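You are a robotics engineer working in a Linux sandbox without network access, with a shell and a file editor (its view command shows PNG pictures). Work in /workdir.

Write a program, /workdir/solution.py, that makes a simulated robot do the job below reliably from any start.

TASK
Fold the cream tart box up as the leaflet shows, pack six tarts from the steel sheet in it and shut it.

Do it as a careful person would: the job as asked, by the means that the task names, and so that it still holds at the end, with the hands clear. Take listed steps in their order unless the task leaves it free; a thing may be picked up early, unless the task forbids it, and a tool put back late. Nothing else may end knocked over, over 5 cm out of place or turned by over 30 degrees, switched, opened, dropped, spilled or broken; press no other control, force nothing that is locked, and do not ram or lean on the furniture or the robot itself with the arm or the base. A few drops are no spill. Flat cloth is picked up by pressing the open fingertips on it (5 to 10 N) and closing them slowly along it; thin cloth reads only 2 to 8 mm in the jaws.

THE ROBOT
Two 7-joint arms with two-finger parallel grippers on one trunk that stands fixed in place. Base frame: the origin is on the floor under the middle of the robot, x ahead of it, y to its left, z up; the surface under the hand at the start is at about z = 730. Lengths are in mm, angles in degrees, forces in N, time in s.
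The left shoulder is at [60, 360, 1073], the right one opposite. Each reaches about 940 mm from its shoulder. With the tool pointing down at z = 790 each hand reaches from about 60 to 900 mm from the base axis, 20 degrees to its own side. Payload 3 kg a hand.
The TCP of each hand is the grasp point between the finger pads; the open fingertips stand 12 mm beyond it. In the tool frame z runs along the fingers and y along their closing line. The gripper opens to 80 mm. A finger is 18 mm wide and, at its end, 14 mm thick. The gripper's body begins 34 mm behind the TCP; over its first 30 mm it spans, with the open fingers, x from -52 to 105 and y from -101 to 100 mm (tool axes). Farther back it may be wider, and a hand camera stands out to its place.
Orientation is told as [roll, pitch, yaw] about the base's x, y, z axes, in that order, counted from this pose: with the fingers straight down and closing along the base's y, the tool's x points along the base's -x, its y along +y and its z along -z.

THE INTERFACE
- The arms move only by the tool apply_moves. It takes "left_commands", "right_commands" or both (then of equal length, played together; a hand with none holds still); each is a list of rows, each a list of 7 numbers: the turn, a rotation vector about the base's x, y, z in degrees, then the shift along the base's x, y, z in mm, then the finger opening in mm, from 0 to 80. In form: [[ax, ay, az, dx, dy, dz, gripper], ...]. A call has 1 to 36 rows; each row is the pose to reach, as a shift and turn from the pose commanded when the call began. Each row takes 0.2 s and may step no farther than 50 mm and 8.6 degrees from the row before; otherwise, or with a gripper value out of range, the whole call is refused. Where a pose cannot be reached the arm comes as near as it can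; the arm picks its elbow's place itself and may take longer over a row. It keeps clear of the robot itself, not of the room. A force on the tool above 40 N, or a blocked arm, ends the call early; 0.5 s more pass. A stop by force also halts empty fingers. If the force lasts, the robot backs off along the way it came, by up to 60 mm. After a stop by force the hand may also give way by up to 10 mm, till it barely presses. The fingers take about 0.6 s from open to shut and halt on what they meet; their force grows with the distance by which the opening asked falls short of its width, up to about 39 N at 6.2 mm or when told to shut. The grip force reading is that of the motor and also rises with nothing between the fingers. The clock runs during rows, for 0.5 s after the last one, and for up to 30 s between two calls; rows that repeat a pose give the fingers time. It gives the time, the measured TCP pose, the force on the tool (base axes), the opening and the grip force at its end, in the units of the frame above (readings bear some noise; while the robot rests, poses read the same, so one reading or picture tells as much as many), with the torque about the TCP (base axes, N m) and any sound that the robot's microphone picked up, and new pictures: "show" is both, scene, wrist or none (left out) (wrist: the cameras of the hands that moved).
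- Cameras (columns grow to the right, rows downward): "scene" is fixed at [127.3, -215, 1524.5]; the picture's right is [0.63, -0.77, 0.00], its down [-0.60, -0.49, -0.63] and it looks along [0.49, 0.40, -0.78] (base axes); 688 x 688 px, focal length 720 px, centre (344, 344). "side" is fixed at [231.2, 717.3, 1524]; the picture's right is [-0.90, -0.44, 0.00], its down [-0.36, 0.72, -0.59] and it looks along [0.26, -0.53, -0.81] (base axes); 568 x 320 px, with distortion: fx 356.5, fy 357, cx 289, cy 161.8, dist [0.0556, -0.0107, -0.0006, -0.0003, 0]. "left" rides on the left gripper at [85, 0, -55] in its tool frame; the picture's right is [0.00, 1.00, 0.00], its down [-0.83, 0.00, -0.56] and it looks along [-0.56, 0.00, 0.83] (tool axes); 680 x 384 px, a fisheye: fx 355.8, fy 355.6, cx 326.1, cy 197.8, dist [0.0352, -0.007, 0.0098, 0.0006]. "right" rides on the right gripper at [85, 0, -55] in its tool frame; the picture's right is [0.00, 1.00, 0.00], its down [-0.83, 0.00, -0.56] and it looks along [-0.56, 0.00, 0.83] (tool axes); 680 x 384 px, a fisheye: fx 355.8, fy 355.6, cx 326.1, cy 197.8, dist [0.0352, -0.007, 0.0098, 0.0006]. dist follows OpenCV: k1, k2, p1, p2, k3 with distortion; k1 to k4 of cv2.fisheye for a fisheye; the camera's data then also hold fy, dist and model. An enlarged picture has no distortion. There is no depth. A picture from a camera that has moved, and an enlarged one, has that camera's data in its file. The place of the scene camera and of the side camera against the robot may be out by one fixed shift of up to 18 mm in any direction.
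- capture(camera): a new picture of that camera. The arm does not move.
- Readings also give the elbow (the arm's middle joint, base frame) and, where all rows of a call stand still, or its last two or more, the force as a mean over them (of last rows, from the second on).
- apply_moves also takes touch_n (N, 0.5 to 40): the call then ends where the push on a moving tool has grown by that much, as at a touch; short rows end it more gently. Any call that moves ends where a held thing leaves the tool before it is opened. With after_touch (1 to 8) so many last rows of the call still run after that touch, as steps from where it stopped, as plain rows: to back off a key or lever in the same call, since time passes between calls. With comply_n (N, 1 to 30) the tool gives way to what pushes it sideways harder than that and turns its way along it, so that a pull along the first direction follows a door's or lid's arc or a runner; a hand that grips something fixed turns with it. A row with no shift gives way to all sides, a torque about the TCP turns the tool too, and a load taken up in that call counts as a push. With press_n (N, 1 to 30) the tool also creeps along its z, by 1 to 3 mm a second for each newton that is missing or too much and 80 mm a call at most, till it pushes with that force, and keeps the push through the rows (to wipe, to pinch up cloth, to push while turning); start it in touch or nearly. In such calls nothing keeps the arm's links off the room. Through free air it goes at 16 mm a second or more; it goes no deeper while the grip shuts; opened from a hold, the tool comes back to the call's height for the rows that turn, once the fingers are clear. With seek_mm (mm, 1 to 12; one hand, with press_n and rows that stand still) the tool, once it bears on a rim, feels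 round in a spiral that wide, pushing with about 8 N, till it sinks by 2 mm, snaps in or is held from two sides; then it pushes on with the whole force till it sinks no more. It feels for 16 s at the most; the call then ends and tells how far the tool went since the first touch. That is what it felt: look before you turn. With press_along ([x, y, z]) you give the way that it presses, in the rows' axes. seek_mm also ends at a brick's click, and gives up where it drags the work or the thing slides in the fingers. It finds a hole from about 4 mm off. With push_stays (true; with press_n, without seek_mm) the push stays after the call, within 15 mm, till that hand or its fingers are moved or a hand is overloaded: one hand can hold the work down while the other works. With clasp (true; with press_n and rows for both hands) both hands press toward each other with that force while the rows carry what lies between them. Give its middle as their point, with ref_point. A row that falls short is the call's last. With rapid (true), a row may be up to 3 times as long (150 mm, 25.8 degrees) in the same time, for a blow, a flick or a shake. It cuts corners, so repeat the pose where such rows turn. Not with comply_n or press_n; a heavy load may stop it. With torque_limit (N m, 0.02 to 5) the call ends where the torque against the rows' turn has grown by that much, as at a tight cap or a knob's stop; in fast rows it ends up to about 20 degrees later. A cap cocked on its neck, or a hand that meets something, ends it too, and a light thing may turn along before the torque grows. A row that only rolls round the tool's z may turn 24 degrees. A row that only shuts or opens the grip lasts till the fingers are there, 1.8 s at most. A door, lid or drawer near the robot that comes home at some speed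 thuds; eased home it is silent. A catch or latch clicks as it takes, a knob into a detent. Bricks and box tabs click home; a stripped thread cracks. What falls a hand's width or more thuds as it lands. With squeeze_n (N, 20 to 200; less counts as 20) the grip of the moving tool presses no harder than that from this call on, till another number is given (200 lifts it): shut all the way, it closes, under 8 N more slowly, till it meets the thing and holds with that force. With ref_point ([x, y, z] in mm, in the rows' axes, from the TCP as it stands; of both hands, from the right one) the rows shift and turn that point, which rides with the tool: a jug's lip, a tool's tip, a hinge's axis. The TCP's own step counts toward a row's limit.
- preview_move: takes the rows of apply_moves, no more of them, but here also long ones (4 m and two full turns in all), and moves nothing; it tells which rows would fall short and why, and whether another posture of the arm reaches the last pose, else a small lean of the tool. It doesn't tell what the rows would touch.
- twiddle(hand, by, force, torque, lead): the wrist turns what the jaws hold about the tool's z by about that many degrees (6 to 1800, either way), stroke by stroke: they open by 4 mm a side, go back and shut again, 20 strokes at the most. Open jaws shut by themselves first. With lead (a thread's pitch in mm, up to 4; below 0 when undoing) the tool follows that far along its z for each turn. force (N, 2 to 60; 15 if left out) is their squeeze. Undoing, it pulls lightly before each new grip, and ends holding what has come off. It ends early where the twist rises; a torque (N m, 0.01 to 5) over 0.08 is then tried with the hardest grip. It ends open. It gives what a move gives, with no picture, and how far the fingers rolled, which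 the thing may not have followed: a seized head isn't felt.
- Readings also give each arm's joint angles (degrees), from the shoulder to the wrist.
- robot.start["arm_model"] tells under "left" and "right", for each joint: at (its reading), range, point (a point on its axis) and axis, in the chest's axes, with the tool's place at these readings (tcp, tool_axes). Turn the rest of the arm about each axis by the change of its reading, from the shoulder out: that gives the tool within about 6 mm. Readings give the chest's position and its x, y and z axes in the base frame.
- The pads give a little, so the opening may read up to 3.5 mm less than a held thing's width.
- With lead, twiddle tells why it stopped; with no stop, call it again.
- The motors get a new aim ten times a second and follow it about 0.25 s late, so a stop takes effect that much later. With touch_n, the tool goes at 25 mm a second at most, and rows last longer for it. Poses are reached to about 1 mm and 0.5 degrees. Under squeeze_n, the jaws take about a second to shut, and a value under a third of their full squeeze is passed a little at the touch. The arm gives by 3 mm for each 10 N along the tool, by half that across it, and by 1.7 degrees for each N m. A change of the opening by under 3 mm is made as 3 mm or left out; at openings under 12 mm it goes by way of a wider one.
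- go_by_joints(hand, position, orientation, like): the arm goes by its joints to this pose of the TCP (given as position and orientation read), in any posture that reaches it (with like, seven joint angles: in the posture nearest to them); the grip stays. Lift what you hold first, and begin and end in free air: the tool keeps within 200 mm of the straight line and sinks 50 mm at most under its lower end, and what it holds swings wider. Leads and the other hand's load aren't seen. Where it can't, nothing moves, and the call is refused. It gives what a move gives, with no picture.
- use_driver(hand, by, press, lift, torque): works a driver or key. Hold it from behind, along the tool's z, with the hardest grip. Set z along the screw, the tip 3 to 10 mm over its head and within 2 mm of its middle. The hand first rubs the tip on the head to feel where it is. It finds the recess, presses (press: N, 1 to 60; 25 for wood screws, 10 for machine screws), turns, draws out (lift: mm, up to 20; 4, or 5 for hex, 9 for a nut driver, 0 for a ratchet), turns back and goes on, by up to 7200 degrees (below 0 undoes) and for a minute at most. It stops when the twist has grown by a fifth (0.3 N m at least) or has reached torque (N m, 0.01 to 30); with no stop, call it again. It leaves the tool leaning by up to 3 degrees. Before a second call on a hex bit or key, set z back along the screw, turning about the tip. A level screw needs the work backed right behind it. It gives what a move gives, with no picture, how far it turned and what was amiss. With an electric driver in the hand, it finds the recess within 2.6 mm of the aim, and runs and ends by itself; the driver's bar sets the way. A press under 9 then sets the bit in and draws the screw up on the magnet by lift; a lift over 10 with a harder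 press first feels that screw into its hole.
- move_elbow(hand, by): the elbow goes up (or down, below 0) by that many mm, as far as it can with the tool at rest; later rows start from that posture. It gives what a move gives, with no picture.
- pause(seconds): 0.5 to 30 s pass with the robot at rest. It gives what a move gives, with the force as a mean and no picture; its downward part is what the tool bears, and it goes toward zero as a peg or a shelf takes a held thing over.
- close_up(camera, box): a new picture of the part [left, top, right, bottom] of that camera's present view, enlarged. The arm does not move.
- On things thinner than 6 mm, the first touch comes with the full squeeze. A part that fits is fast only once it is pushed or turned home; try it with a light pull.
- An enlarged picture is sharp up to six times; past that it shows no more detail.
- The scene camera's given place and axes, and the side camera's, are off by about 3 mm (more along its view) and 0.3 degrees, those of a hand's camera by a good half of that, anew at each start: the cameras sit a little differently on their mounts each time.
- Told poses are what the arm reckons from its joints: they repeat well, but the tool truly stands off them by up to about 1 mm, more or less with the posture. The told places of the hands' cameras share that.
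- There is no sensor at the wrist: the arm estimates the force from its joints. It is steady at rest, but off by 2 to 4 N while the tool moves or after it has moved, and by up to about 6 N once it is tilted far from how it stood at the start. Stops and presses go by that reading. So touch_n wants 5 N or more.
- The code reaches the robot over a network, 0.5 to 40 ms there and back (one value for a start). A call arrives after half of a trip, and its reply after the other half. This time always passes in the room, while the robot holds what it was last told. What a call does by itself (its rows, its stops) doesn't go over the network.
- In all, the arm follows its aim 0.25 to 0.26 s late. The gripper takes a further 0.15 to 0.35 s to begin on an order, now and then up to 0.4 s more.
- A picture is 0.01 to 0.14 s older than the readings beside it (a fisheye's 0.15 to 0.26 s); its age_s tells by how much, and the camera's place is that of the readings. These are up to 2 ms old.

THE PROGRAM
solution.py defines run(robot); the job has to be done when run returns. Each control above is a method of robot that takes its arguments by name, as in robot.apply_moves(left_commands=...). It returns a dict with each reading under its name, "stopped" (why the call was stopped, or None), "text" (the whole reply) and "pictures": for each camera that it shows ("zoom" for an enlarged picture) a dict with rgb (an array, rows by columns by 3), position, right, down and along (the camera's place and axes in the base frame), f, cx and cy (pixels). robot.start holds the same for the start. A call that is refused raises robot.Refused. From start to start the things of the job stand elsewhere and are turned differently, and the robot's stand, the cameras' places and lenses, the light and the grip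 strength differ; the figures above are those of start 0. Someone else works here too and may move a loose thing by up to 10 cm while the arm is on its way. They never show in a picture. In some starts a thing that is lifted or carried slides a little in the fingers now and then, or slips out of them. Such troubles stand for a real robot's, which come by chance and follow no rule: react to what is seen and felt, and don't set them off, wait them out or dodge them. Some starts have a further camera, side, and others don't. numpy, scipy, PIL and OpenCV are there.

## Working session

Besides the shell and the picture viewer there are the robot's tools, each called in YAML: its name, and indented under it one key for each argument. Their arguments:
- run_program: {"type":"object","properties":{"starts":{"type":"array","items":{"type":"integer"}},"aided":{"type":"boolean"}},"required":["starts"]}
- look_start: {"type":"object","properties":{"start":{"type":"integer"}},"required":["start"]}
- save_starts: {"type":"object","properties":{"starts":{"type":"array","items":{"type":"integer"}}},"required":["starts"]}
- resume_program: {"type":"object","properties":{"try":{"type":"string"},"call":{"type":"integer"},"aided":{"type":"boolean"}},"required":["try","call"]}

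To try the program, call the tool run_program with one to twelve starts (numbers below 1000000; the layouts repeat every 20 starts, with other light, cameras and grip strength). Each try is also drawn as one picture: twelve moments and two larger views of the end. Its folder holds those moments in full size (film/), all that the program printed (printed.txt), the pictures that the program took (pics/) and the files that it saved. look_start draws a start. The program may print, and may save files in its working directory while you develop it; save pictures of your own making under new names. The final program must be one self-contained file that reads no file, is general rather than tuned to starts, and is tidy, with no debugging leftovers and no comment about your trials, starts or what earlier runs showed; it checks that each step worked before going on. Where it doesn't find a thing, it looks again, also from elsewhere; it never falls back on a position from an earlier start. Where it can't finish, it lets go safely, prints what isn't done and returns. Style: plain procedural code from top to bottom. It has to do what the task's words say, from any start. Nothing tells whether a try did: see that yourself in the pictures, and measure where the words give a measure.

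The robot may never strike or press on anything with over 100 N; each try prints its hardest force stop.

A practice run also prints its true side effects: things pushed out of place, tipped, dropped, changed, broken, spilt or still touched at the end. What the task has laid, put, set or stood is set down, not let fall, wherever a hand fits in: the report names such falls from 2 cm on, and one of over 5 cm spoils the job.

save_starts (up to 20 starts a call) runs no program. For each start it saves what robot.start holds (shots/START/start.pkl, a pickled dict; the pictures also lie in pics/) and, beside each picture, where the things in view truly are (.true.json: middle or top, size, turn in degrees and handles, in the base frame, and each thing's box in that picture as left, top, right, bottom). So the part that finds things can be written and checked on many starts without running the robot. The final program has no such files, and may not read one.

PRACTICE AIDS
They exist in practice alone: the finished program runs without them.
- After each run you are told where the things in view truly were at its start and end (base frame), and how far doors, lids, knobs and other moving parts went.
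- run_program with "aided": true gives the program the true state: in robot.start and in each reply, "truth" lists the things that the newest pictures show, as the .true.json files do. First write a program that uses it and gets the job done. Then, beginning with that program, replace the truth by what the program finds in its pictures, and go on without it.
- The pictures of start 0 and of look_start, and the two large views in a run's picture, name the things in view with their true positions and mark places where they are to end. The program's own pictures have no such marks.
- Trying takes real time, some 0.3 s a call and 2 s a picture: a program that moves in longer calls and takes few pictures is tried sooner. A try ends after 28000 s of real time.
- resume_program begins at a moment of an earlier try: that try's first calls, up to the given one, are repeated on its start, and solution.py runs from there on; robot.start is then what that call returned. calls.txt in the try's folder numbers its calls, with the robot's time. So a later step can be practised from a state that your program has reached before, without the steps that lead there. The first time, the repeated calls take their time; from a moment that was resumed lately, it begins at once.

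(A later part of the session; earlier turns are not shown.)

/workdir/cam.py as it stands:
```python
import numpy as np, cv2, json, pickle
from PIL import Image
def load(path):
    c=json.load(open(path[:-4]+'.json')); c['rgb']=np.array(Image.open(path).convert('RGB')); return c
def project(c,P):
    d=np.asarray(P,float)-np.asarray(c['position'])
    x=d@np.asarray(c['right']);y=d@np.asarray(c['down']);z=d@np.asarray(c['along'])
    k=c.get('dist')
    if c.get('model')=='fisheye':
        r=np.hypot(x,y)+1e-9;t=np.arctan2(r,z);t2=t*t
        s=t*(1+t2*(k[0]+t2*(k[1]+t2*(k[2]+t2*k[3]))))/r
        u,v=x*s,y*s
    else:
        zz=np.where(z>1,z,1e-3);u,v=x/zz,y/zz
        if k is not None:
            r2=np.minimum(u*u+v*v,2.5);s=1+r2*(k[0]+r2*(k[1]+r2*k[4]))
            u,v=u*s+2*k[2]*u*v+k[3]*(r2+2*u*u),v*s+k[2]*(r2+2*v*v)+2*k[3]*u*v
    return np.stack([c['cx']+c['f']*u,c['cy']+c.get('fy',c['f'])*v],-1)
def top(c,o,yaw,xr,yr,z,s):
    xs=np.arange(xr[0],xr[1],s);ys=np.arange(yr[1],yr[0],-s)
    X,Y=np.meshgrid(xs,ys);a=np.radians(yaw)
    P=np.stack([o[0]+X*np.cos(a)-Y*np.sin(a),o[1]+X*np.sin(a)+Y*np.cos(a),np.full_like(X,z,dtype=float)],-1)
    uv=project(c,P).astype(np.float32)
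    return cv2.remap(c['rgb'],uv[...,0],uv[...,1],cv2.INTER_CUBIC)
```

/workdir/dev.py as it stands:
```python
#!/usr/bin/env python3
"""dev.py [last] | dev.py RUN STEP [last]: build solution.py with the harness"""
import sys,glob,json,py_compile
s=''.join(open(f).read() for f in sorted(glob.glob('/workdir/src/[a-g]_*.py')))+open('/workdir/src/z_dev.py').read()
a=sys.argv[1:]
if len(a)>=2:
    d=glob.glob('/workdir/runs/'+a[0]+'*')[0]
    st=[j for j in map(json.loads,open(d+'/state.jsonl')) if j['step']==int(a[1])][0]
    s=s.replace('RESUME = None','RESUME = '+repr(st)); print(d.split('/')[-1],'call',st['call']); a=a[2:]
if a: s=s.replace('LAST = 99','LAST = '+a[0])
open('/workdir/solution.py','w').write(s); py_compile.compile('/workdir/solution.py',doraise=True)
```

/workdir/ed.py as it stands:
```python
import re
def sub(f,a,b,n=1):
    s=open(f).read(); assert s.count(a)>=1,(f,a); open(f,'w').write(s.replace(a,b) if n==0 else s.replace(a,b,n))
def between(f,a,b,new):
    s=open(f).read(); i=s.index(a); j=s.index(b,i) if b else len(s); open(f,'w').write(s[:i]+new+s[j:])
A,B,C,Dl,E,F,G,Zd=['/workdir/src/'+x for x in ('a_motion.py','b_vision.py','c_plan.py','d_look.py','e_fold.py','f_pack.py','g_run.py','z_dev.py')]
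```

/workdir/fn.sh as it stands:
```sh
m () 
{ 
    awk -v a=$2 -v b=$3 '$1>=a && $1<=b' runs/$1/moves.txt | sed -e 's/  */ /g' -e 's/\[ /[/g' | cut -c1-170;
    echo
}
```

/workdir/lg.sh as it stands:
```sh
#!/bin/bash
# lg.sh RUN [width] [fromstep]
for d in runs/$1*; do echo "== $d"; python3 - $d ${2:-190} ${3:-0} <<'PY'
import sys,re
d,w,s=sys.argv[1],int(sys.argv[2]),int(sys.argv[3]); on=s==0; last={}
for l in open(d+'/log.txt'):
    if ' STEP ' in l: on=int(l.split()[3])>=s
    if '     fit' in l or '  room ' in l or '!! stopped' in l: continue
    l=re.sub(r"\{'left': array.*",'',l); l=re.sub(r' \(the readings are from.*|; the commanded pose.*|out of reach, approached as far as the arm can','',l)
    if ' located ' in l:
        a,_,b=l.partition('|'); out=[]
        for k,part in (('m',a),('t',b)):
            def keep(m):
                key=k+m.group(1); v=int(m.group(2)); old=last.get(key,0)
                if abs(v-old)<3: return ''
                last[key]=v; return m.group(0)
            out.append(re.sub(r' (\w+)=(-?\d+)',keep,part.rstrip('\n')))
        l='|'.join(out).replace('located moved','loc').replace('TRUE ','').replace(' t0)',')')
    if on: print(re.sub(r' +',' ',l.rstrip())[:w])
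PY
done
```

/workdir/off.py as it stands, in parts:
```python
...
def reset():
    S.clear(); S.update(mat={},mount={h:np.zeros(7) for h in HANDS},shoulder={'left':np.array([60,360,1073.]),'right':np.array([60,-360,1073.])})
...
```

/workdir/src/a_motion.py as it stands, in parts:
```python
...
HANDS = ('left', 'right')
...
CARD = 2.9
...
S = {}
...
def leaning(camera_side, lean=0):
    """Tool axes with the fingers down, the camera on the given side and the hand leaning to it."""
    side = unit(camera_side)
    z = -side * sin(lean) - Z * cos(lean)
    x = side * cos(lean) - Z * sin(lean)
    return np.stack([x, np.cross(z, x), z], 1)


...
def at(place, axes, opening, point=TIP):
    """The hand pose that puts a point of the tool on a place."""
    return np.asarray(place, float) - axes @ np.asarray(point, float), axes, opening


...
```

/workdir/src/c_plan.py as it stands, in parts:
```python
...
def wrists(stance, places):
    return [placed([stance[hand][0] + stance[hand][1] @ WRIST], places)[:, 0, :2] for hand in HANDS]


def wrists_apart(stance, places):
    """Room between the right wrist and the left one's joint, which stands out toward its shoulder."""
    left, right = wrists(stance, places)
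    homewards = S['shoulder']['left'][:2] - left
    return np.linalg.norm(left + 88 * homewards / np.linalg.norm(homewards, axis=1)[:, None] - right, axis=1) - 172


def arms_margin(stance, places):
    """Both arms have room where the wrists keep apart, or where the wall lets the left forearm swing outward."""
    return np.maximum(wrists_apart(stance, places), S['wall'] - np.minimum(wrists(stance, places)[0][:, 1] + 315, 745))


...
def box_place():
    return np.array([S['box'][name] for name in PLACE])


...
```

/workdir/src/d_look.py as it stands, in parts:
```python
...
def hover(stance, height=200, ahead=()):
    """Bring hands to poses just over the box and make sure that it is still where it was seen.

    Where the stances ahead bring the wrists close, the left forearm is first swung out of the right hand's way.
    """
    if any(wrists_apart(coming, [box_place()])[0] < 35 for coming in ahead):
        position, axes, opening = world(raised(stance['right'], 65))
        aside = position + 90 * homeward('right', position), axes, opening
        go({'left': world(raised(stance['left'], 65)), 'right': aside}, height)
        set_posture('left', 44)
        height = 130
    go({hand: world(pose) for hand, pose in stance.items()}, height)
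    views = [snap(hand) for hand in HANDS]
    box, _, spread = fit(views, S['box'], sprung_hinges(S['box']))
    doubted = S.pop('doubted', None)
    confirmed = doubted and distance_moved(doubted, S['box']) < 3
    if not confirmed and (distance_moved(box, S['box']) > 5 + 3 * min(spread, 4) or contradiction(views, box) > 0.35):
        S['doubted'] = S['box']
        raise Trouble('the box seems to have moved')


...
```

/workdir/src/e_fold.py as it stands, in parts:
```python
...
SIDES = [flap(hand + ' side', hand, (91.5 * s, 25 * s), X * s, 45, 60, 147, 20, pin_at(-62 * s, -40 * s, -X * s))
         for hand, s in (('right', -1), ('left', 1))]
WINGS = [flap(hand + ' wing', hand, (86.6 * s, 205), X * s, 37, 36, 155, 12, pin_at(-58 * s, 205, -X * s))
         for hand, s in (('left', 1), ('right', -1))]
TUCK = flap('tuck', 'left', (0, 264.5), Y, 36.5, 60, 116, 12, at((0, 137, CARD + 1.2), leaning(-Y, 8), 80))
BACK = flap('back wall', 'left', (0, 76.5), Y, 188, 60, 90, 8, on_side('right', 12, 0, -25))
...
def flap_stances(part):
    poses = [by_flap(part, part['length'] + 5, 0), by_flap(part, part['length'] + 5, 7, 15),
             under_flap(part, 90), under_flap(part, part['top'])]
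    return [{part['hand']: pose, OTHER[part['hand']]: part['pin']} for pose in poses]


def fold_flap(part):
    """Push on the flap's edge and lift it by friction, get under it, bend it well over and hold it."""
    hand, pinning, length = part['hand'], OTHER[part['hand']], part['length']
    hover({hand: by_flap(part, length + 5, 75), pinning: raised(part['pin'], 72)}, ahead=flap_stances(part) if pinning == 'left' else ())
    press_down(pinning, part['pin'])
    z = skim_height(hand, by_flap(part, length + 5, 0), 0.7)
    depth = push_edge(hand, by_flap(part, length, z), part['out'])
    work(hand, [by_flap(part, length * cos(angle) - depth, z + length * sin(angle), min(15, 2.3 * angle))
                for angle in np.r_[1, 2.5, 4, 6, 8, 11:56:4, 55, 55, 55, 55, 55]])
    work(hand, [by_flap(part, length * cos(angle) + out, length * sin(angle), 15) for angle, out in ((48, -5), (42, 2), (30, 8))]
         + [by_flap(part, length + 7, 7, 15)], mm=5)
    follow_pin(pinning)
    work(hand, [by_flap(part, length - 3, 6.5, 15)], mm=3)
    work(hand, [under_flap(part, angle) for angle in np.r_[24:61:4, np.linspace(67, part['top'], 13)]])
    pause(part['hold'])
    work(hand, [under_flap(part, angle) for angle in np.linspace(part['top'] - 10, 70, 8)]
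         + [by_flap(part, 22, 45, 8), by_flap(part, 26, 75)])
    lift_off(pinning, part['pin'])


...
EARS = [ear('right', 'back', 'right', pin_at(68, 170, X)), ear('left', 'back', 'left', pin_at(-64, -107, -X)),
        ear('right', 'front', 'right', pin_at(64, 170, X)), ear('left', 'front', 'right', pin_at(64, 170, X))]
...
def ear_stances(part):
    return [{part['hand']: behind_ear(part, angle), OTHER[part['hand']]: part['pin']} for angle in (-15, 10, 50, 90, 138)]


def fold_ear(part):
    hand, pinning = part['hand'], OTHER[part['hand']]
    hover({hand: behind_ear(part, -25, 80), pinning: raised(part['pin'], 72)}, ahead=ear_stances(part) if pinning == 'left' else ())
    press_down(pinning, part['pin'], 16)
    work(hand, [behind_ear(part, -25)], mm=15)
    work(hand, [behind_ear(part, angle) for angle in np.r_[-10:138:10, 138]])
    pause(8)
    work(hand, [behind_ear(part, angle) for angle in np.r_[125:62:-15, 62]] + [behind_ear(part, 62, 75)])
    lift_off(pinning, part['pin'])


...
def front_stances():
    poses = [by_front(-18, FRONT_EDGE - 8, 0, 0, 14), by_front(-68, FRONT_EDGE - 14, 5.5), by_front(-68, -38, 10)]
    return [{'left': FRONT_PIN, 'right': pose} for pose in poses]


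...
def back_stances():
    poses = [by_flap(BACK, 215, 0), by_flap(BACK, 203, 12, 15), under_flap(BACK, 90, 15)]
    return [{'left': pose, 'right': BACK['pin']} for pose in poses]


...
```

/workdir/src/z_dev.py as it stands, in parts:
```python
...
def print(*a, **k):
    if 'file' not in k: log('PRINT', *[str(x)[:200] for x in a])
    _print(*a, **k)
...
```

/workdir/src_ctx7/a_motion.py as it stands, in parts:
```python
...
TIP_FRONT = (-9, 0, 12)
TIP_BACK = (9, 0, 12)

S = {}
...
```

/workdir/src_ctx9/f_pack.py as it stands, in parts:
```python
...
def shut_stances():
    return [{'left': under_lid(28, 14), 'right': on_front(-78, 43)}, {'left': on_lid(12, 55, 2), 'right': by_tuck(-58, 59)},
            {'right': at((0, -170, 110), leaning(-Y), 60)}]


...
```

View /workdir/runs/089_start21/film.png

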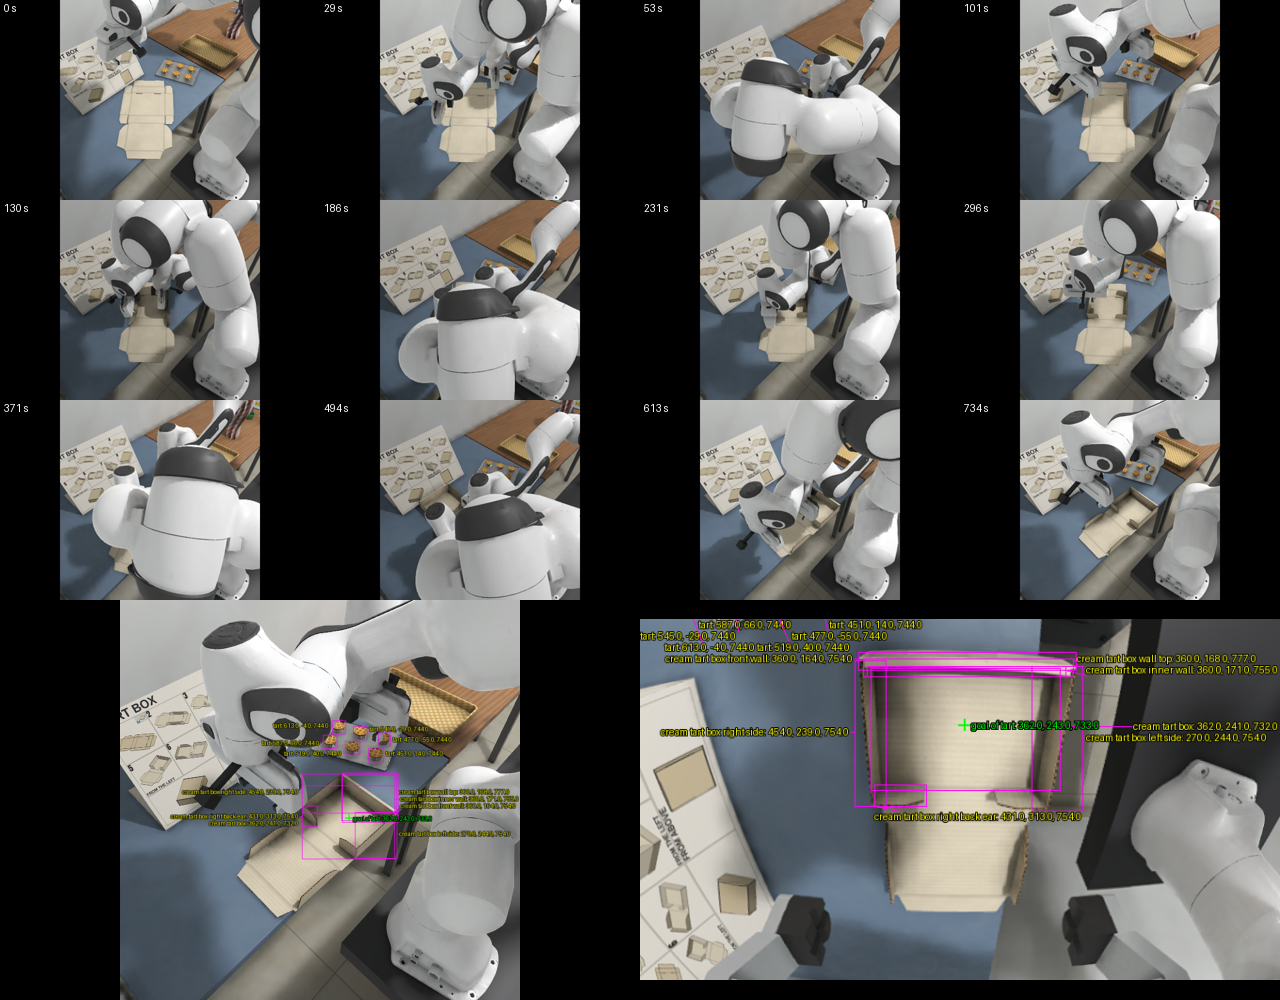

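```bash
cd /workdir; python3 - <<'EOF'
from ed import *
between(C, "def wrists_apart", "def arms_margin", '''def wrists_apart(stance, places):
    """Room between the right wrist and the housing of the left one, which stands out back and to the right."""
    left, right = (wrist @ [1, 1j] for wrist in wrists(stance, places))
    left_back, right_back = (np.exp(1j * np.angle(S['shoulder'][hand] @ [1, 1j, 0] - wrist))
                             for hand, wrist in zip(HANDS, (left, right)))
    return np.min([abs(left + left_back * housing - right - right_back * back)
                   for housing in (88 + 30j, 88 + 90j) for back in (0, 44, 88)], 0) - 95


''')
sub(Dl, "[box_place()])[0] < 35 for coming", "[box_place()])[0] < 20 for coming")
sub(E, "ahead=flap_stances(part) if pinning == 'left' else ())", "ahead=flap_stances(part))")
sub(E, "ahead=ear_stances(part) if pinning == 'left' else ())", "ahead=ear_stances(part))")
sub(E, "at((0, 137, CARD + 1.2), leaning(-Y, 8), 80))", "at((0, 133, CARD), leaning(-Y, 20), 80, TIP_BACK))")
sub(A, "WRIST =", "TIP_BACK = (9, 0, 12)\nWRIST =")
EOF
cat > t12.py <<'EOF'
from off import *
reset()
def ap(st,p): return ' '.join('%.0f'%wrists_apart(q,[p])[0] for q in st if len(q)==2)
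S['box']={'left side':89,'right side':89}
for n,st,ps in (('tuck',flap_stances(TUCK),[(356,230,-2),(505,173,9)]),('lwing',flap_stances(WINGS[0]),[(536,194,66),(560,120,66),(600,150,66),(520,130,45),(566,401,88)]),
  ('rside',flap_stances(SIDES[0]),[(467,309,42),(501,255,25),(451,158,30)]),('lside',flap_stances(SIDES[1]),[(467,309,42),(501,255,25),(451,158,30)]),
  *[(e['name'],ear_stances(e),[(467,309,42),(501,255,25),(475,140,28)]) for e in EARS],('front',front_stances(),[(416,347,28),(403,248,18),(411,193,29)]),
  ('back',back_stances(),[(356,230,-2),(505,173,9)]),('shut',shut_stances(),[(356,230,-2),(505,173,9),(495,252,2),(500,150,0)])):
    print(n,' | '.join('%s: %s'%(p,ap(st,p)) for p in ps))
EOF
python3 t12.py; for r in 21 26 33; do grep -h -e push_edge runs/087_start$r/moves.txt | awk '{printf "%s %s %s | ", $1, $3, $0 ~ /L\*/ ? "L" : "R"; for(i=1;i<=NF;i++) if($i=="sw") printf "%s ",$(i+1); print ""}' | tr '\n' ';' | cut -c1-400; echo; done; grep -h "turned" runs/061*/printed.txt | head -2; head -5 runs/061*/printed.txt | cut -c1-200
```

```text
tuck (356, 230, -2): 32 85 47 36 | (505, 173, 9): 69 108 80 72
lwing (536, 194, 66): -16 32 -4 -24 | (560, 120, 66): 3 42 12 -3 | (600, 150, 66): -6 38 5 -12 | (520, 130, 45): -25 33 -9 -36 | (566, 401, 88): -19 32 -6 -27
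rside (467, 309, 42): 6 58 13 -13 | (501, 255, 25): 1 56 9 -20 | (451, 158, 30): 16 64 22 -1
lside (467, 309, 42): 3 56 10 -16 | (501, 255, 25): 1 58 9 -20 | (451, 158, 30): 9 57 15 -7
right back ear (467, 309, 42): 46 26 1 -70 -48 | (501, 255, 25): 55 36 9 -75 -56 | (475, 140, 28): 39 19 -3 -49 -29
left back ear (467, 309, 42): 134 127 107 82 67 | (501, 255, 25): 129 120 98 63 48 | (475, 140, 28): 145 140 121 102 85
right front ear (467, 309, 42): 189 184 162 124 106 | (501, 255, 25): 179 173 150 109 91 | (475, 140, 28): 206 202 181 147 128
left front ear (467, 309, 42): 205 199 178 139 123 | (501, 255, 25): 202 197 176 132 118 | (475, 140, 28): 232 227 206 167 153
front (416, 347, 28): 132 148 2 | (403, 248, 18): 143 158 12 | (411, 193, 29): 186 199 53
back (356, 230, -2): 118 161 -22 | (505, 173, 9): 132 169 11
shut (356, 230, -2): 290 65 | (505, 173, 9): 319 91 | (495, 252, 2): 297 57 | (500, 150, 0): 311 79
34 push_edge R | 55 -0 ;35 push_edge R | 55 -0 ;57 push_edge L | 2 -1 ;179 push_edge R | 59 5 ;180 push_edge R | 59 5 ;227 push_edge L | 62 7 ;251 push_edge R | 64 10 ;252 push_edge R | 64 9 ;

32 push_edge R | 51 3 ;33 push_edge R | 51 3 ;34 push_edge R | 51 3 ;56 push_edge L | 7 1 ;57 push_edge L | 7 1 ;158 push_edge R | 60 1 ;

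31 push_edge R | 51 12 ;32 push_edge R | 51 12 ;33 push_edge R | 51 12 ;57 push_edge R | 51 15 ;58 push_edge R | 51 15 ;59 push_edge R | 51 15 ;81 push_edge L | -1 12 ;103 push_edge L | 7 -0 ;216 push_edge R | 59 -4 ;217 push_edge R | 59 -4 ;264 push_edge L | 63 -1 ;280 push_edge L | 62 0 ;302 push_edge L | 63 1 ;

frame [484. 169.] 0.0
hold F [-2.9  0.1  5.7] tip [  0.3 -78.4  46.5] [0. 0.] t 0 lidflap=65 [] 
100 F [-0.1  0.7  1.2] tip [  0.1  80.2 163.2] [0. 0.] t 0 lidflap=65 lid=11 [] 
135 F [-0.3  1.2  0.9] tip [  0.1  -0.3 132.2] [0. 0.] t 0 lidflap=65 lid=44 [] 
away F [-0.6  0.9  0.3] tip [ -0.   -0.2 132. ] [0. 0.] t 0 lidflap=65 lid=44 [] 
```

```bash
cd /workdir; python3 - <<'EOF'
from ed import *
sub(C, """    return np.min([abs(left + left_back * housing - right - right_back * back)
                   for housing in (88 + 30j, 88 + 90j) for back in (0, 44, 88)], 0) - 95""",
"""    across = np.min([abs(left + left_back * housing - right - right_back * back)
                     for housing in (88 + 30j, 88 + 90j) for back in (0, 44, 88)], 0)
    return np.hypot(across, (stance['left'][0][2] - stance['right'][0][2]) / 2) - 95""")
EOF
python3 t6.py | sed -e 's/  */ /g' | cut -c1-130 | awk '/edge/ || /stays/ || ($0 ~ /\] -?[0-9] /) || /\] -[0-9]+ / || /wing/'; ./dev.py 087_start21 10 12
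```

```text
20 edge 390.0 leaflet [752. 196. 2.] [540.96 283.33 -22.23]
 left front ear room -141 -> [445. 233. 14.] -1 0.1s box:-1 r0:1 l0:17 apart 99
 left wing room -108 -> [655. 239. 93.] 9 0.1s box:9 r0:9 r1:9 apart 43
 right wing stays 3
21 edge 290.0 leaflet [672. 384. -2.] [487.92 308.03 42.58]
 left front ear room -150 -> [372. 290. 16.] 2 0.1s r0:6 l0:7 l1:7 apart 83
 left wing room -95 -> [567. 392. 90.] 18 0.1s r0:18 r1:18 r2:18 apart -21
24 edge 290.0 leaflet [644. 288. 2.] [412.65 182.82 8.57]
 right back ear stays 1
 left wing room -45 -> [555. 170. 92.] 8 0.1s box:8 r0:8 r1:8 apart 69
25 edge 238.0 leaflet [608. 308. -6.] [411.17 173.89 -1.68]
 right side room -25 -> [389. 224. 27.] 3 0.1s box:3 r1:3 r0:8 apart -14
 left side room 1 -> [368. 266. 19.] 6 0.1s box:7 l1:7 l0:23 apart -19
 right back ear room -23 -> [392. 224. 27.] 0 0.1s arms3:0 arms4:0 r0:1 apart -74
 left front ear stays 1
 left wing room -31 -> [503. 155. 77.] -1 0.1s box:-1 l3:-1 r0:-0 apart 22
 right wing room -1 -> [497. 131. 84.] 7 0.1s box:7 l0:7 l1:7 apart 91
27 edge 290.0 leaflet [736. -12. 10.] [441.13 116.67 16.66]
 left wing room -53 -> [582. 152. 73.] 21 0.1s arms2:21 arms0:21 box:25 apart 7
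33 edge 238.0 leaflet [720. 32. 2.] [537.74 152.58 34.51]
 left wing room -28 -> [536. 116. 66.] 21 0.1s arms2:21 arms0:36 r0:38 apart -1
087_start21 call 264
```

resume_program:
  try: "087_start21"
  call: 264
  aided: true

```text
start 21: the program ran to its end; ended at 979 s after 244 calls; force stops 1, the hardest at 40 N; side effects: tart broken; tart was dropped, not set down; tart was dropped, not set down; tart was let fall 19 cm into its place; tart was let fall 9 cm into its place; picture: runs/090_start21/film.png
truly, at the start (base frame, mm): cream tart box middle [488.0, 308.0, 731.0], turned 43.0 degrees; tart middle [587.0, 66.0, 744.0], turned -149.0 degrees; cream tart box inside top [487.0, 309.0, 733.0], turned 43.0 degrees; tart middle [451.0, 14.0, 744.0], turned 111.0 degrees; tart middle [477.0, -55.0, 744.0], turned 136.0 degrees; tart middle [545.0, -29.0, 744.0], turned -174.0 degrees; tart middle [519.0, 40.0, 744.0], turned 161.0 degrees; tart middle [613.0, -4.0, 744.0], turned -124.0 degrees; basket middle [505.0, -275.0, 748.0], turned -90.0 degrees; cream tart box right side middle [572.0, 385.0, 731.0], turned to 0.0 degrees (shut 90.0, open 0.0); cream tart box right back ear middle [505.0, 458.0, 731.0], turned to 0.0 degrees (shut 90.0, open 0.0); cream tart box back wall middle [421.0, 381.0, 731.0], turned to -0.0 degrees (shut 90.0, open 0.0); leaflet middle [765.0, 373.0, 863.0], turned -91.0 degrees; cream tart box right front ear middle [641.0, 310.0, 731.0], turned to -0.0 degrees (shut 90.0, open 0.0); cream tart box front wall middle [555.0, 235.0, 731.0], turned to -0.0 degrees (shut 90.0, open 0.0); cream tart box wall top middle [573.0, 216.0, 731.0], turned to -0.0 degrees (shut 90.0, open 0.0)
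truly, at the end (base frame, mm): cream tart box middle [388.0, 271.0, 731.0], turned 5.0 degrees; tart middle [572.0, 25.0, 753.0], turned -93.0 degrees; cream tart box inside top [388.0, 273.0, 733.0], turned 5.0 degrees; tart middle [517.0, 41.0, 744.0], turned 160.0 degrees; tart middle [477.0, -55.0, 744.0], turned 136.0 degrees; tart middle [545.0, -29.0, 744.0], turned -174.0 degrees; tart middle [450.0, 14.0, 744.0], turned 111.0 degrees; tart middle [613.0, -3.0, 744.0], turned -124.0 degrees; steel sheet middle [532.0, 6.0, 734.0], turned -69.0 degrees; cream tart box wall top middle [394.0, 198.0, 777.0], turned to 82.0 degrees (shut 90.0, open 0.0); cream tart box front wall middle [394.0, 195.0, 754.0], turned to 89.4 degrees (shut 90.0, open 0.0); cream tart box inner wall middle [394.0, 202.0, 755.0], turned to 97.0 degrees (shut 90.0, open 0.0); cream tart box lid flap middle [371.0, 481.0, 873.0], turned to 68.4 degrees (shut 90.0, open 0.0); cream tart box right side middle [479.0, 279.0, 754.0], turned to 89.5 degrees (shut 90.0, open 0.0); cream tart box lid middle [374.0, 435.0, 808.0], turned to 5.7 degrees (shut 90.0, open 0.0); cream tart box right lid wing middle [461.0, 433.0, 822.0], turned to 92.1 degrees (shut 90.0, open 0.0)
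truly, parts that move: cream tart box right side turns from 90 (shut) to 0 (open) degrees: 0 at the start, 0 to 89.7 on the way, 89.5 at the end; cream tart box right back ear turns from 90 (shut) to 0 (open) degrees: 0 at the start, 0 to 89.3 on the way, 89.2 at the end; cream tart box back wall turns from 90 (shut) to 0 (open) degrees: -0 at the start, -0.4 to 37.4 on the way, 37.3 at the end; cream tart box right front ear turns from 90 (shut) to 0 (open) degrees: -0 at the start, -0 to 89.6 on the way, 89.6 at the end; cream tart box front wall turns from 90 (shut) to 0 (open) degrees: -0 at the start, -0 to 89.4 on the way, 89.4 at the end; cream tart box wall top turns from 90 (shut) to 0 (open) degrees: -0 at the start, -0 to 82 on the way, 82 at the end; cream tart box right lid wing turns from 90 (shut) to 0 (open) degrees: 92.2 at the start, 92.1 to 92.2 on the way, 92.1 at the end; cream tart box left back ear turns from 90 (shut) to 0 (open) degrees: 88.1 at the start, 88 to 88.8 on the way, 88.5 at the end
solution.py:451: RuntimeWarning: invalid value encountered in sqrt
  spread = np.sqrt(np.diag(np.linalg.pinv(result.jac.T @ result.jac)))
On packing: stopped in row 2 (right hand): the held thing left the tool; the commanded pose is now the measured one
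On packing: stopped in row 2 (right hand): the held thing left the tool; the commanded pose is now the measured one
On packing: stopped in row 2 (right hand): the held thing left the tool; the commanded pose is now the measured one
On packing: stopped in row 1 (right hand): the held thing left the tool; the commanded pose is now the measured one
On packing: stopped in row 5 (right hand): the force on the tool passed its limit at 40 N (the readings are from after the stop); the commanded pose is now the measured one
On packing: stopped in row 2 (right hand): the held thing left the tool; the commanded pose is now the measured one
On packing: stopped in row 2 (right hand): the held thing left the tool; the commanded pose is now the measured one
On packing: stopped in row 2 (right hand): the held thing left the tool; the commanded pose is now the measured one
On packing: stopped in row 2 (right hand): the held thing left the tool; the commanded pose is now the measured one
On packing: stopped in row 1 (right hand): the held thing left the tool; the commanded pose is now the measured one
On packing: stopped in row 1 (right hand): the held thing left the tool; the commanded pose is now the measured one
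On packing: stopped in row 2 (right hand): the held thing left the tool; the commanded pose is now the measured one
Not done: not all six tarts are packed
```

```bash
cd /workdir; ./lg.sh 090 260
```

```text
== runs/090_start21
 264 563 STEP 10 do_flap tuck
 264 563 carry to [386. 272. 4.]
 277 591 loc 1.0 (386.0 271.8 4.3) rs=89 ls=89 rbe=82 lbe=82 rfe=82 lfe=82 fw=89 wt=84 iw=95 lw=90 rw=89 | (387 270 4) lbe=89 lw=92 ls=90 rbe=88 rs=89 rw=92 wt=82 iw=97 fw=89 lfe=90
 287 605 pushed 7 [-1. 19. -1.]
 298 641 loc 0.6 (388.3 271.3 4.2) tuck=7 | (389 270 4) tuck=8
 308 655 pushed 7 [ 1. 18. 1.]
 319 691 loc 1.0 (389.5 271.8 4.4) tuck=64 | (390 270 4) tuck=68
 319 691 STEP 11 do_back
 340 737 loc 4.1 (387.5 272.8 5.0) tuck=60 bw=39 lid=4 | (388 271 5) bw=37 lid=6 rfe=90
 340 737 STEP 12 pack
 343 740 tarts in [] out [[477.0, -54.0], [545.0, -28.0], [612.0, -2.0], [451.0, 14.0], [518.0, 40.0], [586.0, 66.0]] TRUE [[587.0, 66.0, 744.0], [451.0, 14.0, 744.0], [477.0, -55.0, 744.0], [545.0, -29.0, 744.0], [519.0, 40.0, 744.0], [613.0, -4.0, 744.0]]
 352 752 PRINT On packing: stopped in row 2 (right hand): the held thing left the tool
 357 760 tarts in [] out [[478.0, -54.0], [545.0, -28.0], [613.0, -2.0], [451.0, 14.0], [519.0, 40.0], [586.0, 66.0]] TRUE [[587.0, 66.0, 744.0], [451.0, 14.0, 744.0], [477.0, -55.0, 744.0], [545.0, -29.0, 744.0], [519.0, 40.0, 744.0], [613.0, -4.0, 744.0]]
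 366 772 PRINT On packing: stopped in row 2 (right hand): the held thing left the tool
 371 779 tarts in [] out [[477.0, -54.0], [545.0, -28.0], [613.0, -2.0], [451.0, 14.0], [518.0, 40.0], [585.0, 67.0]] TRUE [[587.0, 66.0, 744.0], [451.0, 14.0, 744.0], [477.0, -55.0, 744.0], [545.0, -29.0, 744.0], [519.0, 40.0, 744.0], [613.0, -4.0, 744.0]]
 380 792 PRINT On packing: stopped in row 2 (right hand): the held thing left the tool
 385 800 tarts in [] out [[477.0, -54.0], [545.0, -28.0], [612.0, -2.0], [451.0, 15.0], [518.0, 41.0], [585.0, 67.0]] TRUE [[586.0, 67.0, 744.0], [450.0, 14.0, 744.0], [477.0, -55.0, 744.0], [545.0, -29.0, 744.0], [519.0, 40.0, 744.0], [613.0, -3.0, 744.0]]
 395 814 PRINT On packing: stopped in row 1 (right hand): the held thing left the tool
 397 816 !! ['heard: thud']
 400 820 tarts in [] out [[477.0, -54.0], [545.0, -28.0], [612.0, -2.0], [571.0, 26.0], [451.0, 14.0], [518.0, 41.0]] TRUE [[572.0, 25.0, 744.0], [450.0, 14.0, 744.0], [477.0, -55.0, 744.0], [545.0, -29.0, 744.0], [519.0, 40.0, 744.0], [613.0, -3.0, 744.0]]
 405 829 PRINT On packing: stopped in row 5 (right hand): the force on the tool passed its limit at 40 N
 410 836 tarts in [] out [[477.0, -54.0], [545.0, -28.0], [612.0, -2.0], [572.0, 26.0], [451.0, 14.0], [518.0, 41.0]] TRUE [[573.0, 25.0, 744.0], [451.0, 14.0, 744.0], [477.0, -55.0, 744.0], [545.0, -29.0, 744.0], [519.0, 40.0, 744.0], [613.0, -3.0, 744.0]]
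 419 848 PRINT On packing: stopped in row 2 (right hand): the held thing left the tool
 424 856 tarts in [] out [[477.0, -54.0], [545.0, -28.0], [612.0, -2.0], [451.0, 14.0], [518.0, 41.0]] TRUE [[572.0, 25.0, 753.0], [450.0, 14.0, 744.0], [477.0, -55.0, 744.0], [545.0, -29.0, 744.0], [518.0, 41.0, 744.0], [613.0, -3.0, 744.0]]
 433 869 PRINT On packing: stopped in row 2 (right hand): the held thing left the tool
 438 876 tarts in [] out [[477.0, -54.0], [545.0, -28.0], [612.0, -2.0], [451.0, 14.0], [517.0, 41.0]] TRUE [[572.0, 25.0, 753.0], [450.0, 14.0, 744.0], [477.0, -55.0, 744.0], [545.0, -29.0, 744.0], [518.0, 41.0, 744.0], [613.0, -3.0, 744.0]]
 447 889 PRINT On packing: stopped in row 2 (right hand): the held thing left the tool
 452 896 tarts in [] out [[477.0, -54.0], [545.0, -27.0], [612.0, -1.0], [451.0, 15.0], [517.0, 42.0]] TRUE [[572.0, 25.0, 753.0], [450.0, 14.0, 744.0], [477.0, -55.0, 744.0], [545.0, -29.0, 744.0], [518.0, 41.0, 744.0], [613.0, -3.0, 744.0]]
 461 910 PRINT On packing: stopped in row 2 (right hand): the held thing left the tool
 466 918 tarts in [] out [[477.0, -54.0], [545.0, -27.0], [612.0, -1.0], [450.0, 15.0], [516.0, 42.0]] TRUE [[572.0, 25.0, 753.0], [450.0, 14.0, 744.0], [477.0, -55.0, 744.0], [545.0, -29.0, 744.0], [517.0, 42.0, 744.0], [613.0, -3.0, 744.0]]
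 476 931 PRINT On packing: stopped in row 1 (right hand): the held thing left the tool
 482 940 tarts in [] out [[477.0, -54.0], [545.0, -28.0], [612.0, -2.0], [451.0, 14.0], [516.0, 42.0]] TRUE [[572.0, 25.0, 753.0], [450.0, 14.0, 744.0], [477.0, -55.0, 744.0], [545.0, -29.0, 744.0], [517.0, 42.0, 744.0], [613.0, -3.0, 744.0]]
 492 954 PRINT On packing: stopped in row 1 (right hand): the held thing left the tool
 497 961 tarts in [] out [[477.0, -54.0], [545.0, -28.0], [612.0, -2.0], [451.0, 15.0], [516.0, 42.0]] TRUE [[572.0, 25.0, 753.0], [450.0, 14.0, 744.0], [477.0, -55.0, 744.0], [545.0, -29.0, 744.0], [517.0, 42.0, 744.0], [613.0, -3.0, 744.0]]
 506 975 PRINT On packing: stopped in row 2 (right hand): the held thing left the tool
 508 977 !! ['heard: thud']
 508 979 PRINT Not done: not all six tarts are packed
```

```bash
cd /workdir; . fn.sh; m 090_start21 344 353 | sed 's/L \[.*| R/R/'; m 090_start21 386 396 | sed 's/L \[.*| R/R/'; grep -l -i "tart" runs/0[0-6]*/printed.txt | tr '\n' ' '
```

```text
344 743.3 go L* [10.7 328. 340. ] F [-0.3 0.9 -0.9] g80.0/0.0 sw 6 ey 346 | R [114.5 -349.1 250.4] F [0.7 0.8 -1.2] g80.0/0.0 sw -1 ey -293 | 
346 746.9 go R* [179.5 -223. 44.8] F [1.3 0.4 -0.1] g54.0/0.1 sw -8 ey -156 | 
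348 748.5 pick_tart R* [180.4 -223.7 8.5] F [1.1 0.9 -0.3] g54.0/0.1 sw -8 ey -150 | 
349 749.8 pick_tart R* [180.5 -224. 7.9] F [0.6 0.3 -0.2] g47.0/0.2 sw -8 ey -149 | 
350 750.7 pick_tart R* [180.5 -224. 8. ] F [0.6 0.2 -0.3] g44.1/0.1 sw -8 ey -149 | 
351 751.7 pick_tart R* [180.5 -224. 8. ] F [0.6 0.2 -0.2] g39.7/1.2 sw -8 ey -149 | 
352 752.5 pick_tart R* [180.5 -224. 8. ] F [0.6 0.4 -0.5] g32.8/10.8 sw -8 ey -149 | 
353 755.4 let_go L* [11.1 327.8 339.6] F [-0.5 0.8 -0.8] g80.0/0.1 sw 1 ey 318 | R* [180.5 -224.1 99.6] F [1.3 0.9 -1.1] g56.7/0.0 sw -6 ey -171 | 

386 802.4 go L* [11.2 327.3 340.3] F [-0.7 -0.2 -1.5] g80.0/0.1 sw 11 ey 371 | R [115.4 -349.9 249.6] F [1.4 1.4 -0.1] g80.0/0.1 sw -2 ey -289 | 
388 806.3 go R* [179.2 -221.5 44.9] F [0.5 -0.1 -0.1] g54.0/0.1 sw -8 ey -152 | 
390 807.9 pick_tart R* [180. -222.2 8.7] F [1. 1.1 -0.1] g54.0/0.1 sw -9 ey -146 | 
391 809.2 pick_tart R* [180. -222.4 8.6] F [0.9 1.1 -0.1] g47.0/0.1 sw -9 ey -146 | 
392 810.7 pick_tart R* [180. -222.4 8.6] F [0.8 1. -0.1] g44.1/0.0 sw -9 ey -146 | 
393 812.1 pick_tart R* [180. -222.4 8.6] F [0.9 1. -0.2] g40.9/0.1 sw -9 ey -146 | 
394 813.0 pick_tart R* [180. -222.4 8.7] F [0.8 0.8 0.1] g37.6/2.3 sw -9 ey -146 | 
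395 813.5 pick_tart R* [180.5 -222.4 10.7] F [1.4 0.6 -0.7] g37.2/0.8 sw -9 ey -146 | 
396 816.2 let_go L* [11.4 327. 340.3] F [-0.2 2.4 -1. ] g80.0/0.1 sw 1 ey 318 | R* [180.6 -222.4 99.5] F [1. 0.2 -0.6] g37.2/1.1 sw -7 ey -167 | 

runs/002_start0/printed.txt runs/004_start13/printed.txt runs/030_start6/printed.txt runs/058_start6/printed.txt 
```

```bash
cd /workdir; cut -c1-170 runs/058_start6/printed.txt | head -40; grep -n -A22 "def pick" runs/058_start6/solution.py | cut -c1-170 | tail -40; ls runs/002*/ runs/004*; cut -c1-150 runs/030_start6/printed.txt | grep -i -e tart -e grip | head -12
```

```text
Traceback (most recent call last):
  File "solution.py", line 488, in run
    init(robot); truth0(); h='right'
                 ~~~~~~^^
  File "solution.py", line 327, in truth0
    r=S['robot'].capture(camera='scene'); note(r); S['F']=frame(); print('frame',S['F'][0][:2],psi().round(1))
                                                          ~~~~~^^
  File "solution.py", line 86, in frame
    t = S['T']['cream tart box']
        ~~~~~~^^^^^^^^^^^^^^^^^^
KeyError: 'cream tart box'
runs/002_start0/:
calls.txt
film
film.png
pics
printed.txt
solution.py

runs/004_start13:
calls.txt
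film
film.png
pics
printed.txt
solution.py
```

```bash
cd /workdir; cut -c1-170 runs/059_start6/printed.txt | head -34; tail -32 runs/059_start6/solution.py | cut -c1-200
```

```text
frame [478. 170.] 0.0
44.5 44.1 0.0 646.5 [ 1.7 -0.7 -0.8] None
41.3 41.3 0.0 647.8 [ 1.9 -0.5 -0.7] None
38.1 38.1 2.1 648.9 [ 1.2 -0.5 -0.3] None
38.1 38.1 2.0 649.4 [ 1.2 -0.6 -1. ] stopped in row 1 (right hand): the held thing left the tool; the commanded pose is now the measured one
35 35.7 3.3 650.5 [ 1.2 -0.5 -1. ] None
35 35.7 3.0 651.3 [ 1.3 -0.6 -1. ] None
35 35.7 3.4 652.0 [ 1.4 -0.7 -0.9] None
48 47.9 0.1 653.2 [ 1.3 -0.7 -1.1] None
def shut():
    W,P='left','right'
    hold=lambda z:at([0,-76,z],lean(-Y,30),60)
    go(**{P:hold(110)}); mv(P,[hold(55)],mm=15); mv(P,[hold(45)],mm=1.5); rq('hold',P)
    p=lidpose(30); go(**{W:p},z=900)
    mv(W,[lidpose(t) for t in np.arange(35,101,5)]); rq('100',W)
    mv(W,[lidpose(t) for t in np.arange(105,126,5)]); rq('125',W)
    mv(P,[at([0,-110,70],lean(-Y,30),60),at([0,-220,130],lean(-Y,0),60)],mm=25); rq('away',W)
    for ts in ((130,135,140,145,150),(154,158,161,163),(165,167,169),(171,173,175),(177,179,180)):
        mv(W,[lidpose(t,min(15,180-t)) for t in ts]); rq('%d'%ts[-1],W)
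    mv(W,[lidpose(180,0,dz=-3)],mm=1); rq('press',W); S['robot'].pause(seconds=10)
    mv(W,[lidpose(180,0,dz=10)],mm=3); rq('up10',W)
    mv(W,[lidpose(180,0,dz=40),lidpose(180,0,dz=140)],mm=10); rq('up',W)
    S['robot'].pause(seconds=10); rq('later',W)
def tarts(targets):
    h='right'; r=S['robot'].capture(camera='scene')
    T=[t['centre'] for t in r['truth'] if t['name']=='tart']; print(T)
    spots=[(-52,30,-45),(0,30,45),(52,30,45),(-52,-26,45),(0,-26,45),(52,-26,45)]
    for c,(x,y,a),g in zip(sorted(T,key=lambda c:-c[1]),spots,targets):
        R=BR(rot(UP,a)@lean(-Y,0)); P=lambda z,g:(np.array([c[0],c[1],730+z+12.]),R,g); Q=lambda z,g:(B([x,y,z+12]),R,g)
        go(**{h:P(60,60)},z=850); sync(h); mv(h,[P(8,60)],mm=15); mv(h,[P(8,48)]*3); s='%.1f/%.1f'%(gap(h),gf(h)); mv(h,[P(8,g)]*5); s+=' g%.1f: %.1f/%.1f'%(g,gap(h),gf(h))
        mv(h,[P(14,g)],mm=3); mv(h,[P(90,g)],mm=15); s+=' up %.1f/%.1f F%s'%(gap(h),gf(h),force(h))
        mv(h,[Q(90,g)],mm=25); mv(h,[Q(12,g)],mm=15); mv(h,[Q(7,g)],mm=2); s+=' dn %.1f/%.1f %s'%(gap(h),gf(h),(S['r']['stopped'] or '')[:50])
        mv(h,[Q(7,48)]*4); mv(h,[Q(90,48)],mm=15); print(s)
    go(right=(np.array([560,-150,900.]),rot(UP,90)@R0,80)); r=S['robot'].capture(camera='scene')
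    print([local(t['centre']).round() for t in r['truth'] if t['name']=='tart'])
def run(robot):
    init(robot); truth0(); h='right'
    p,R,g=S['cmd'][h]
    for g in (44.5,41.3,38.1,38.1,35,35,35,48):
        r=mv(h,[(p,R,g)],show='wrist'); print(g,gap(h),gf(h),r['time'],force(h),r['stopped'])
    robot.close_up(camera='right',box=[230,200,430,384])
```

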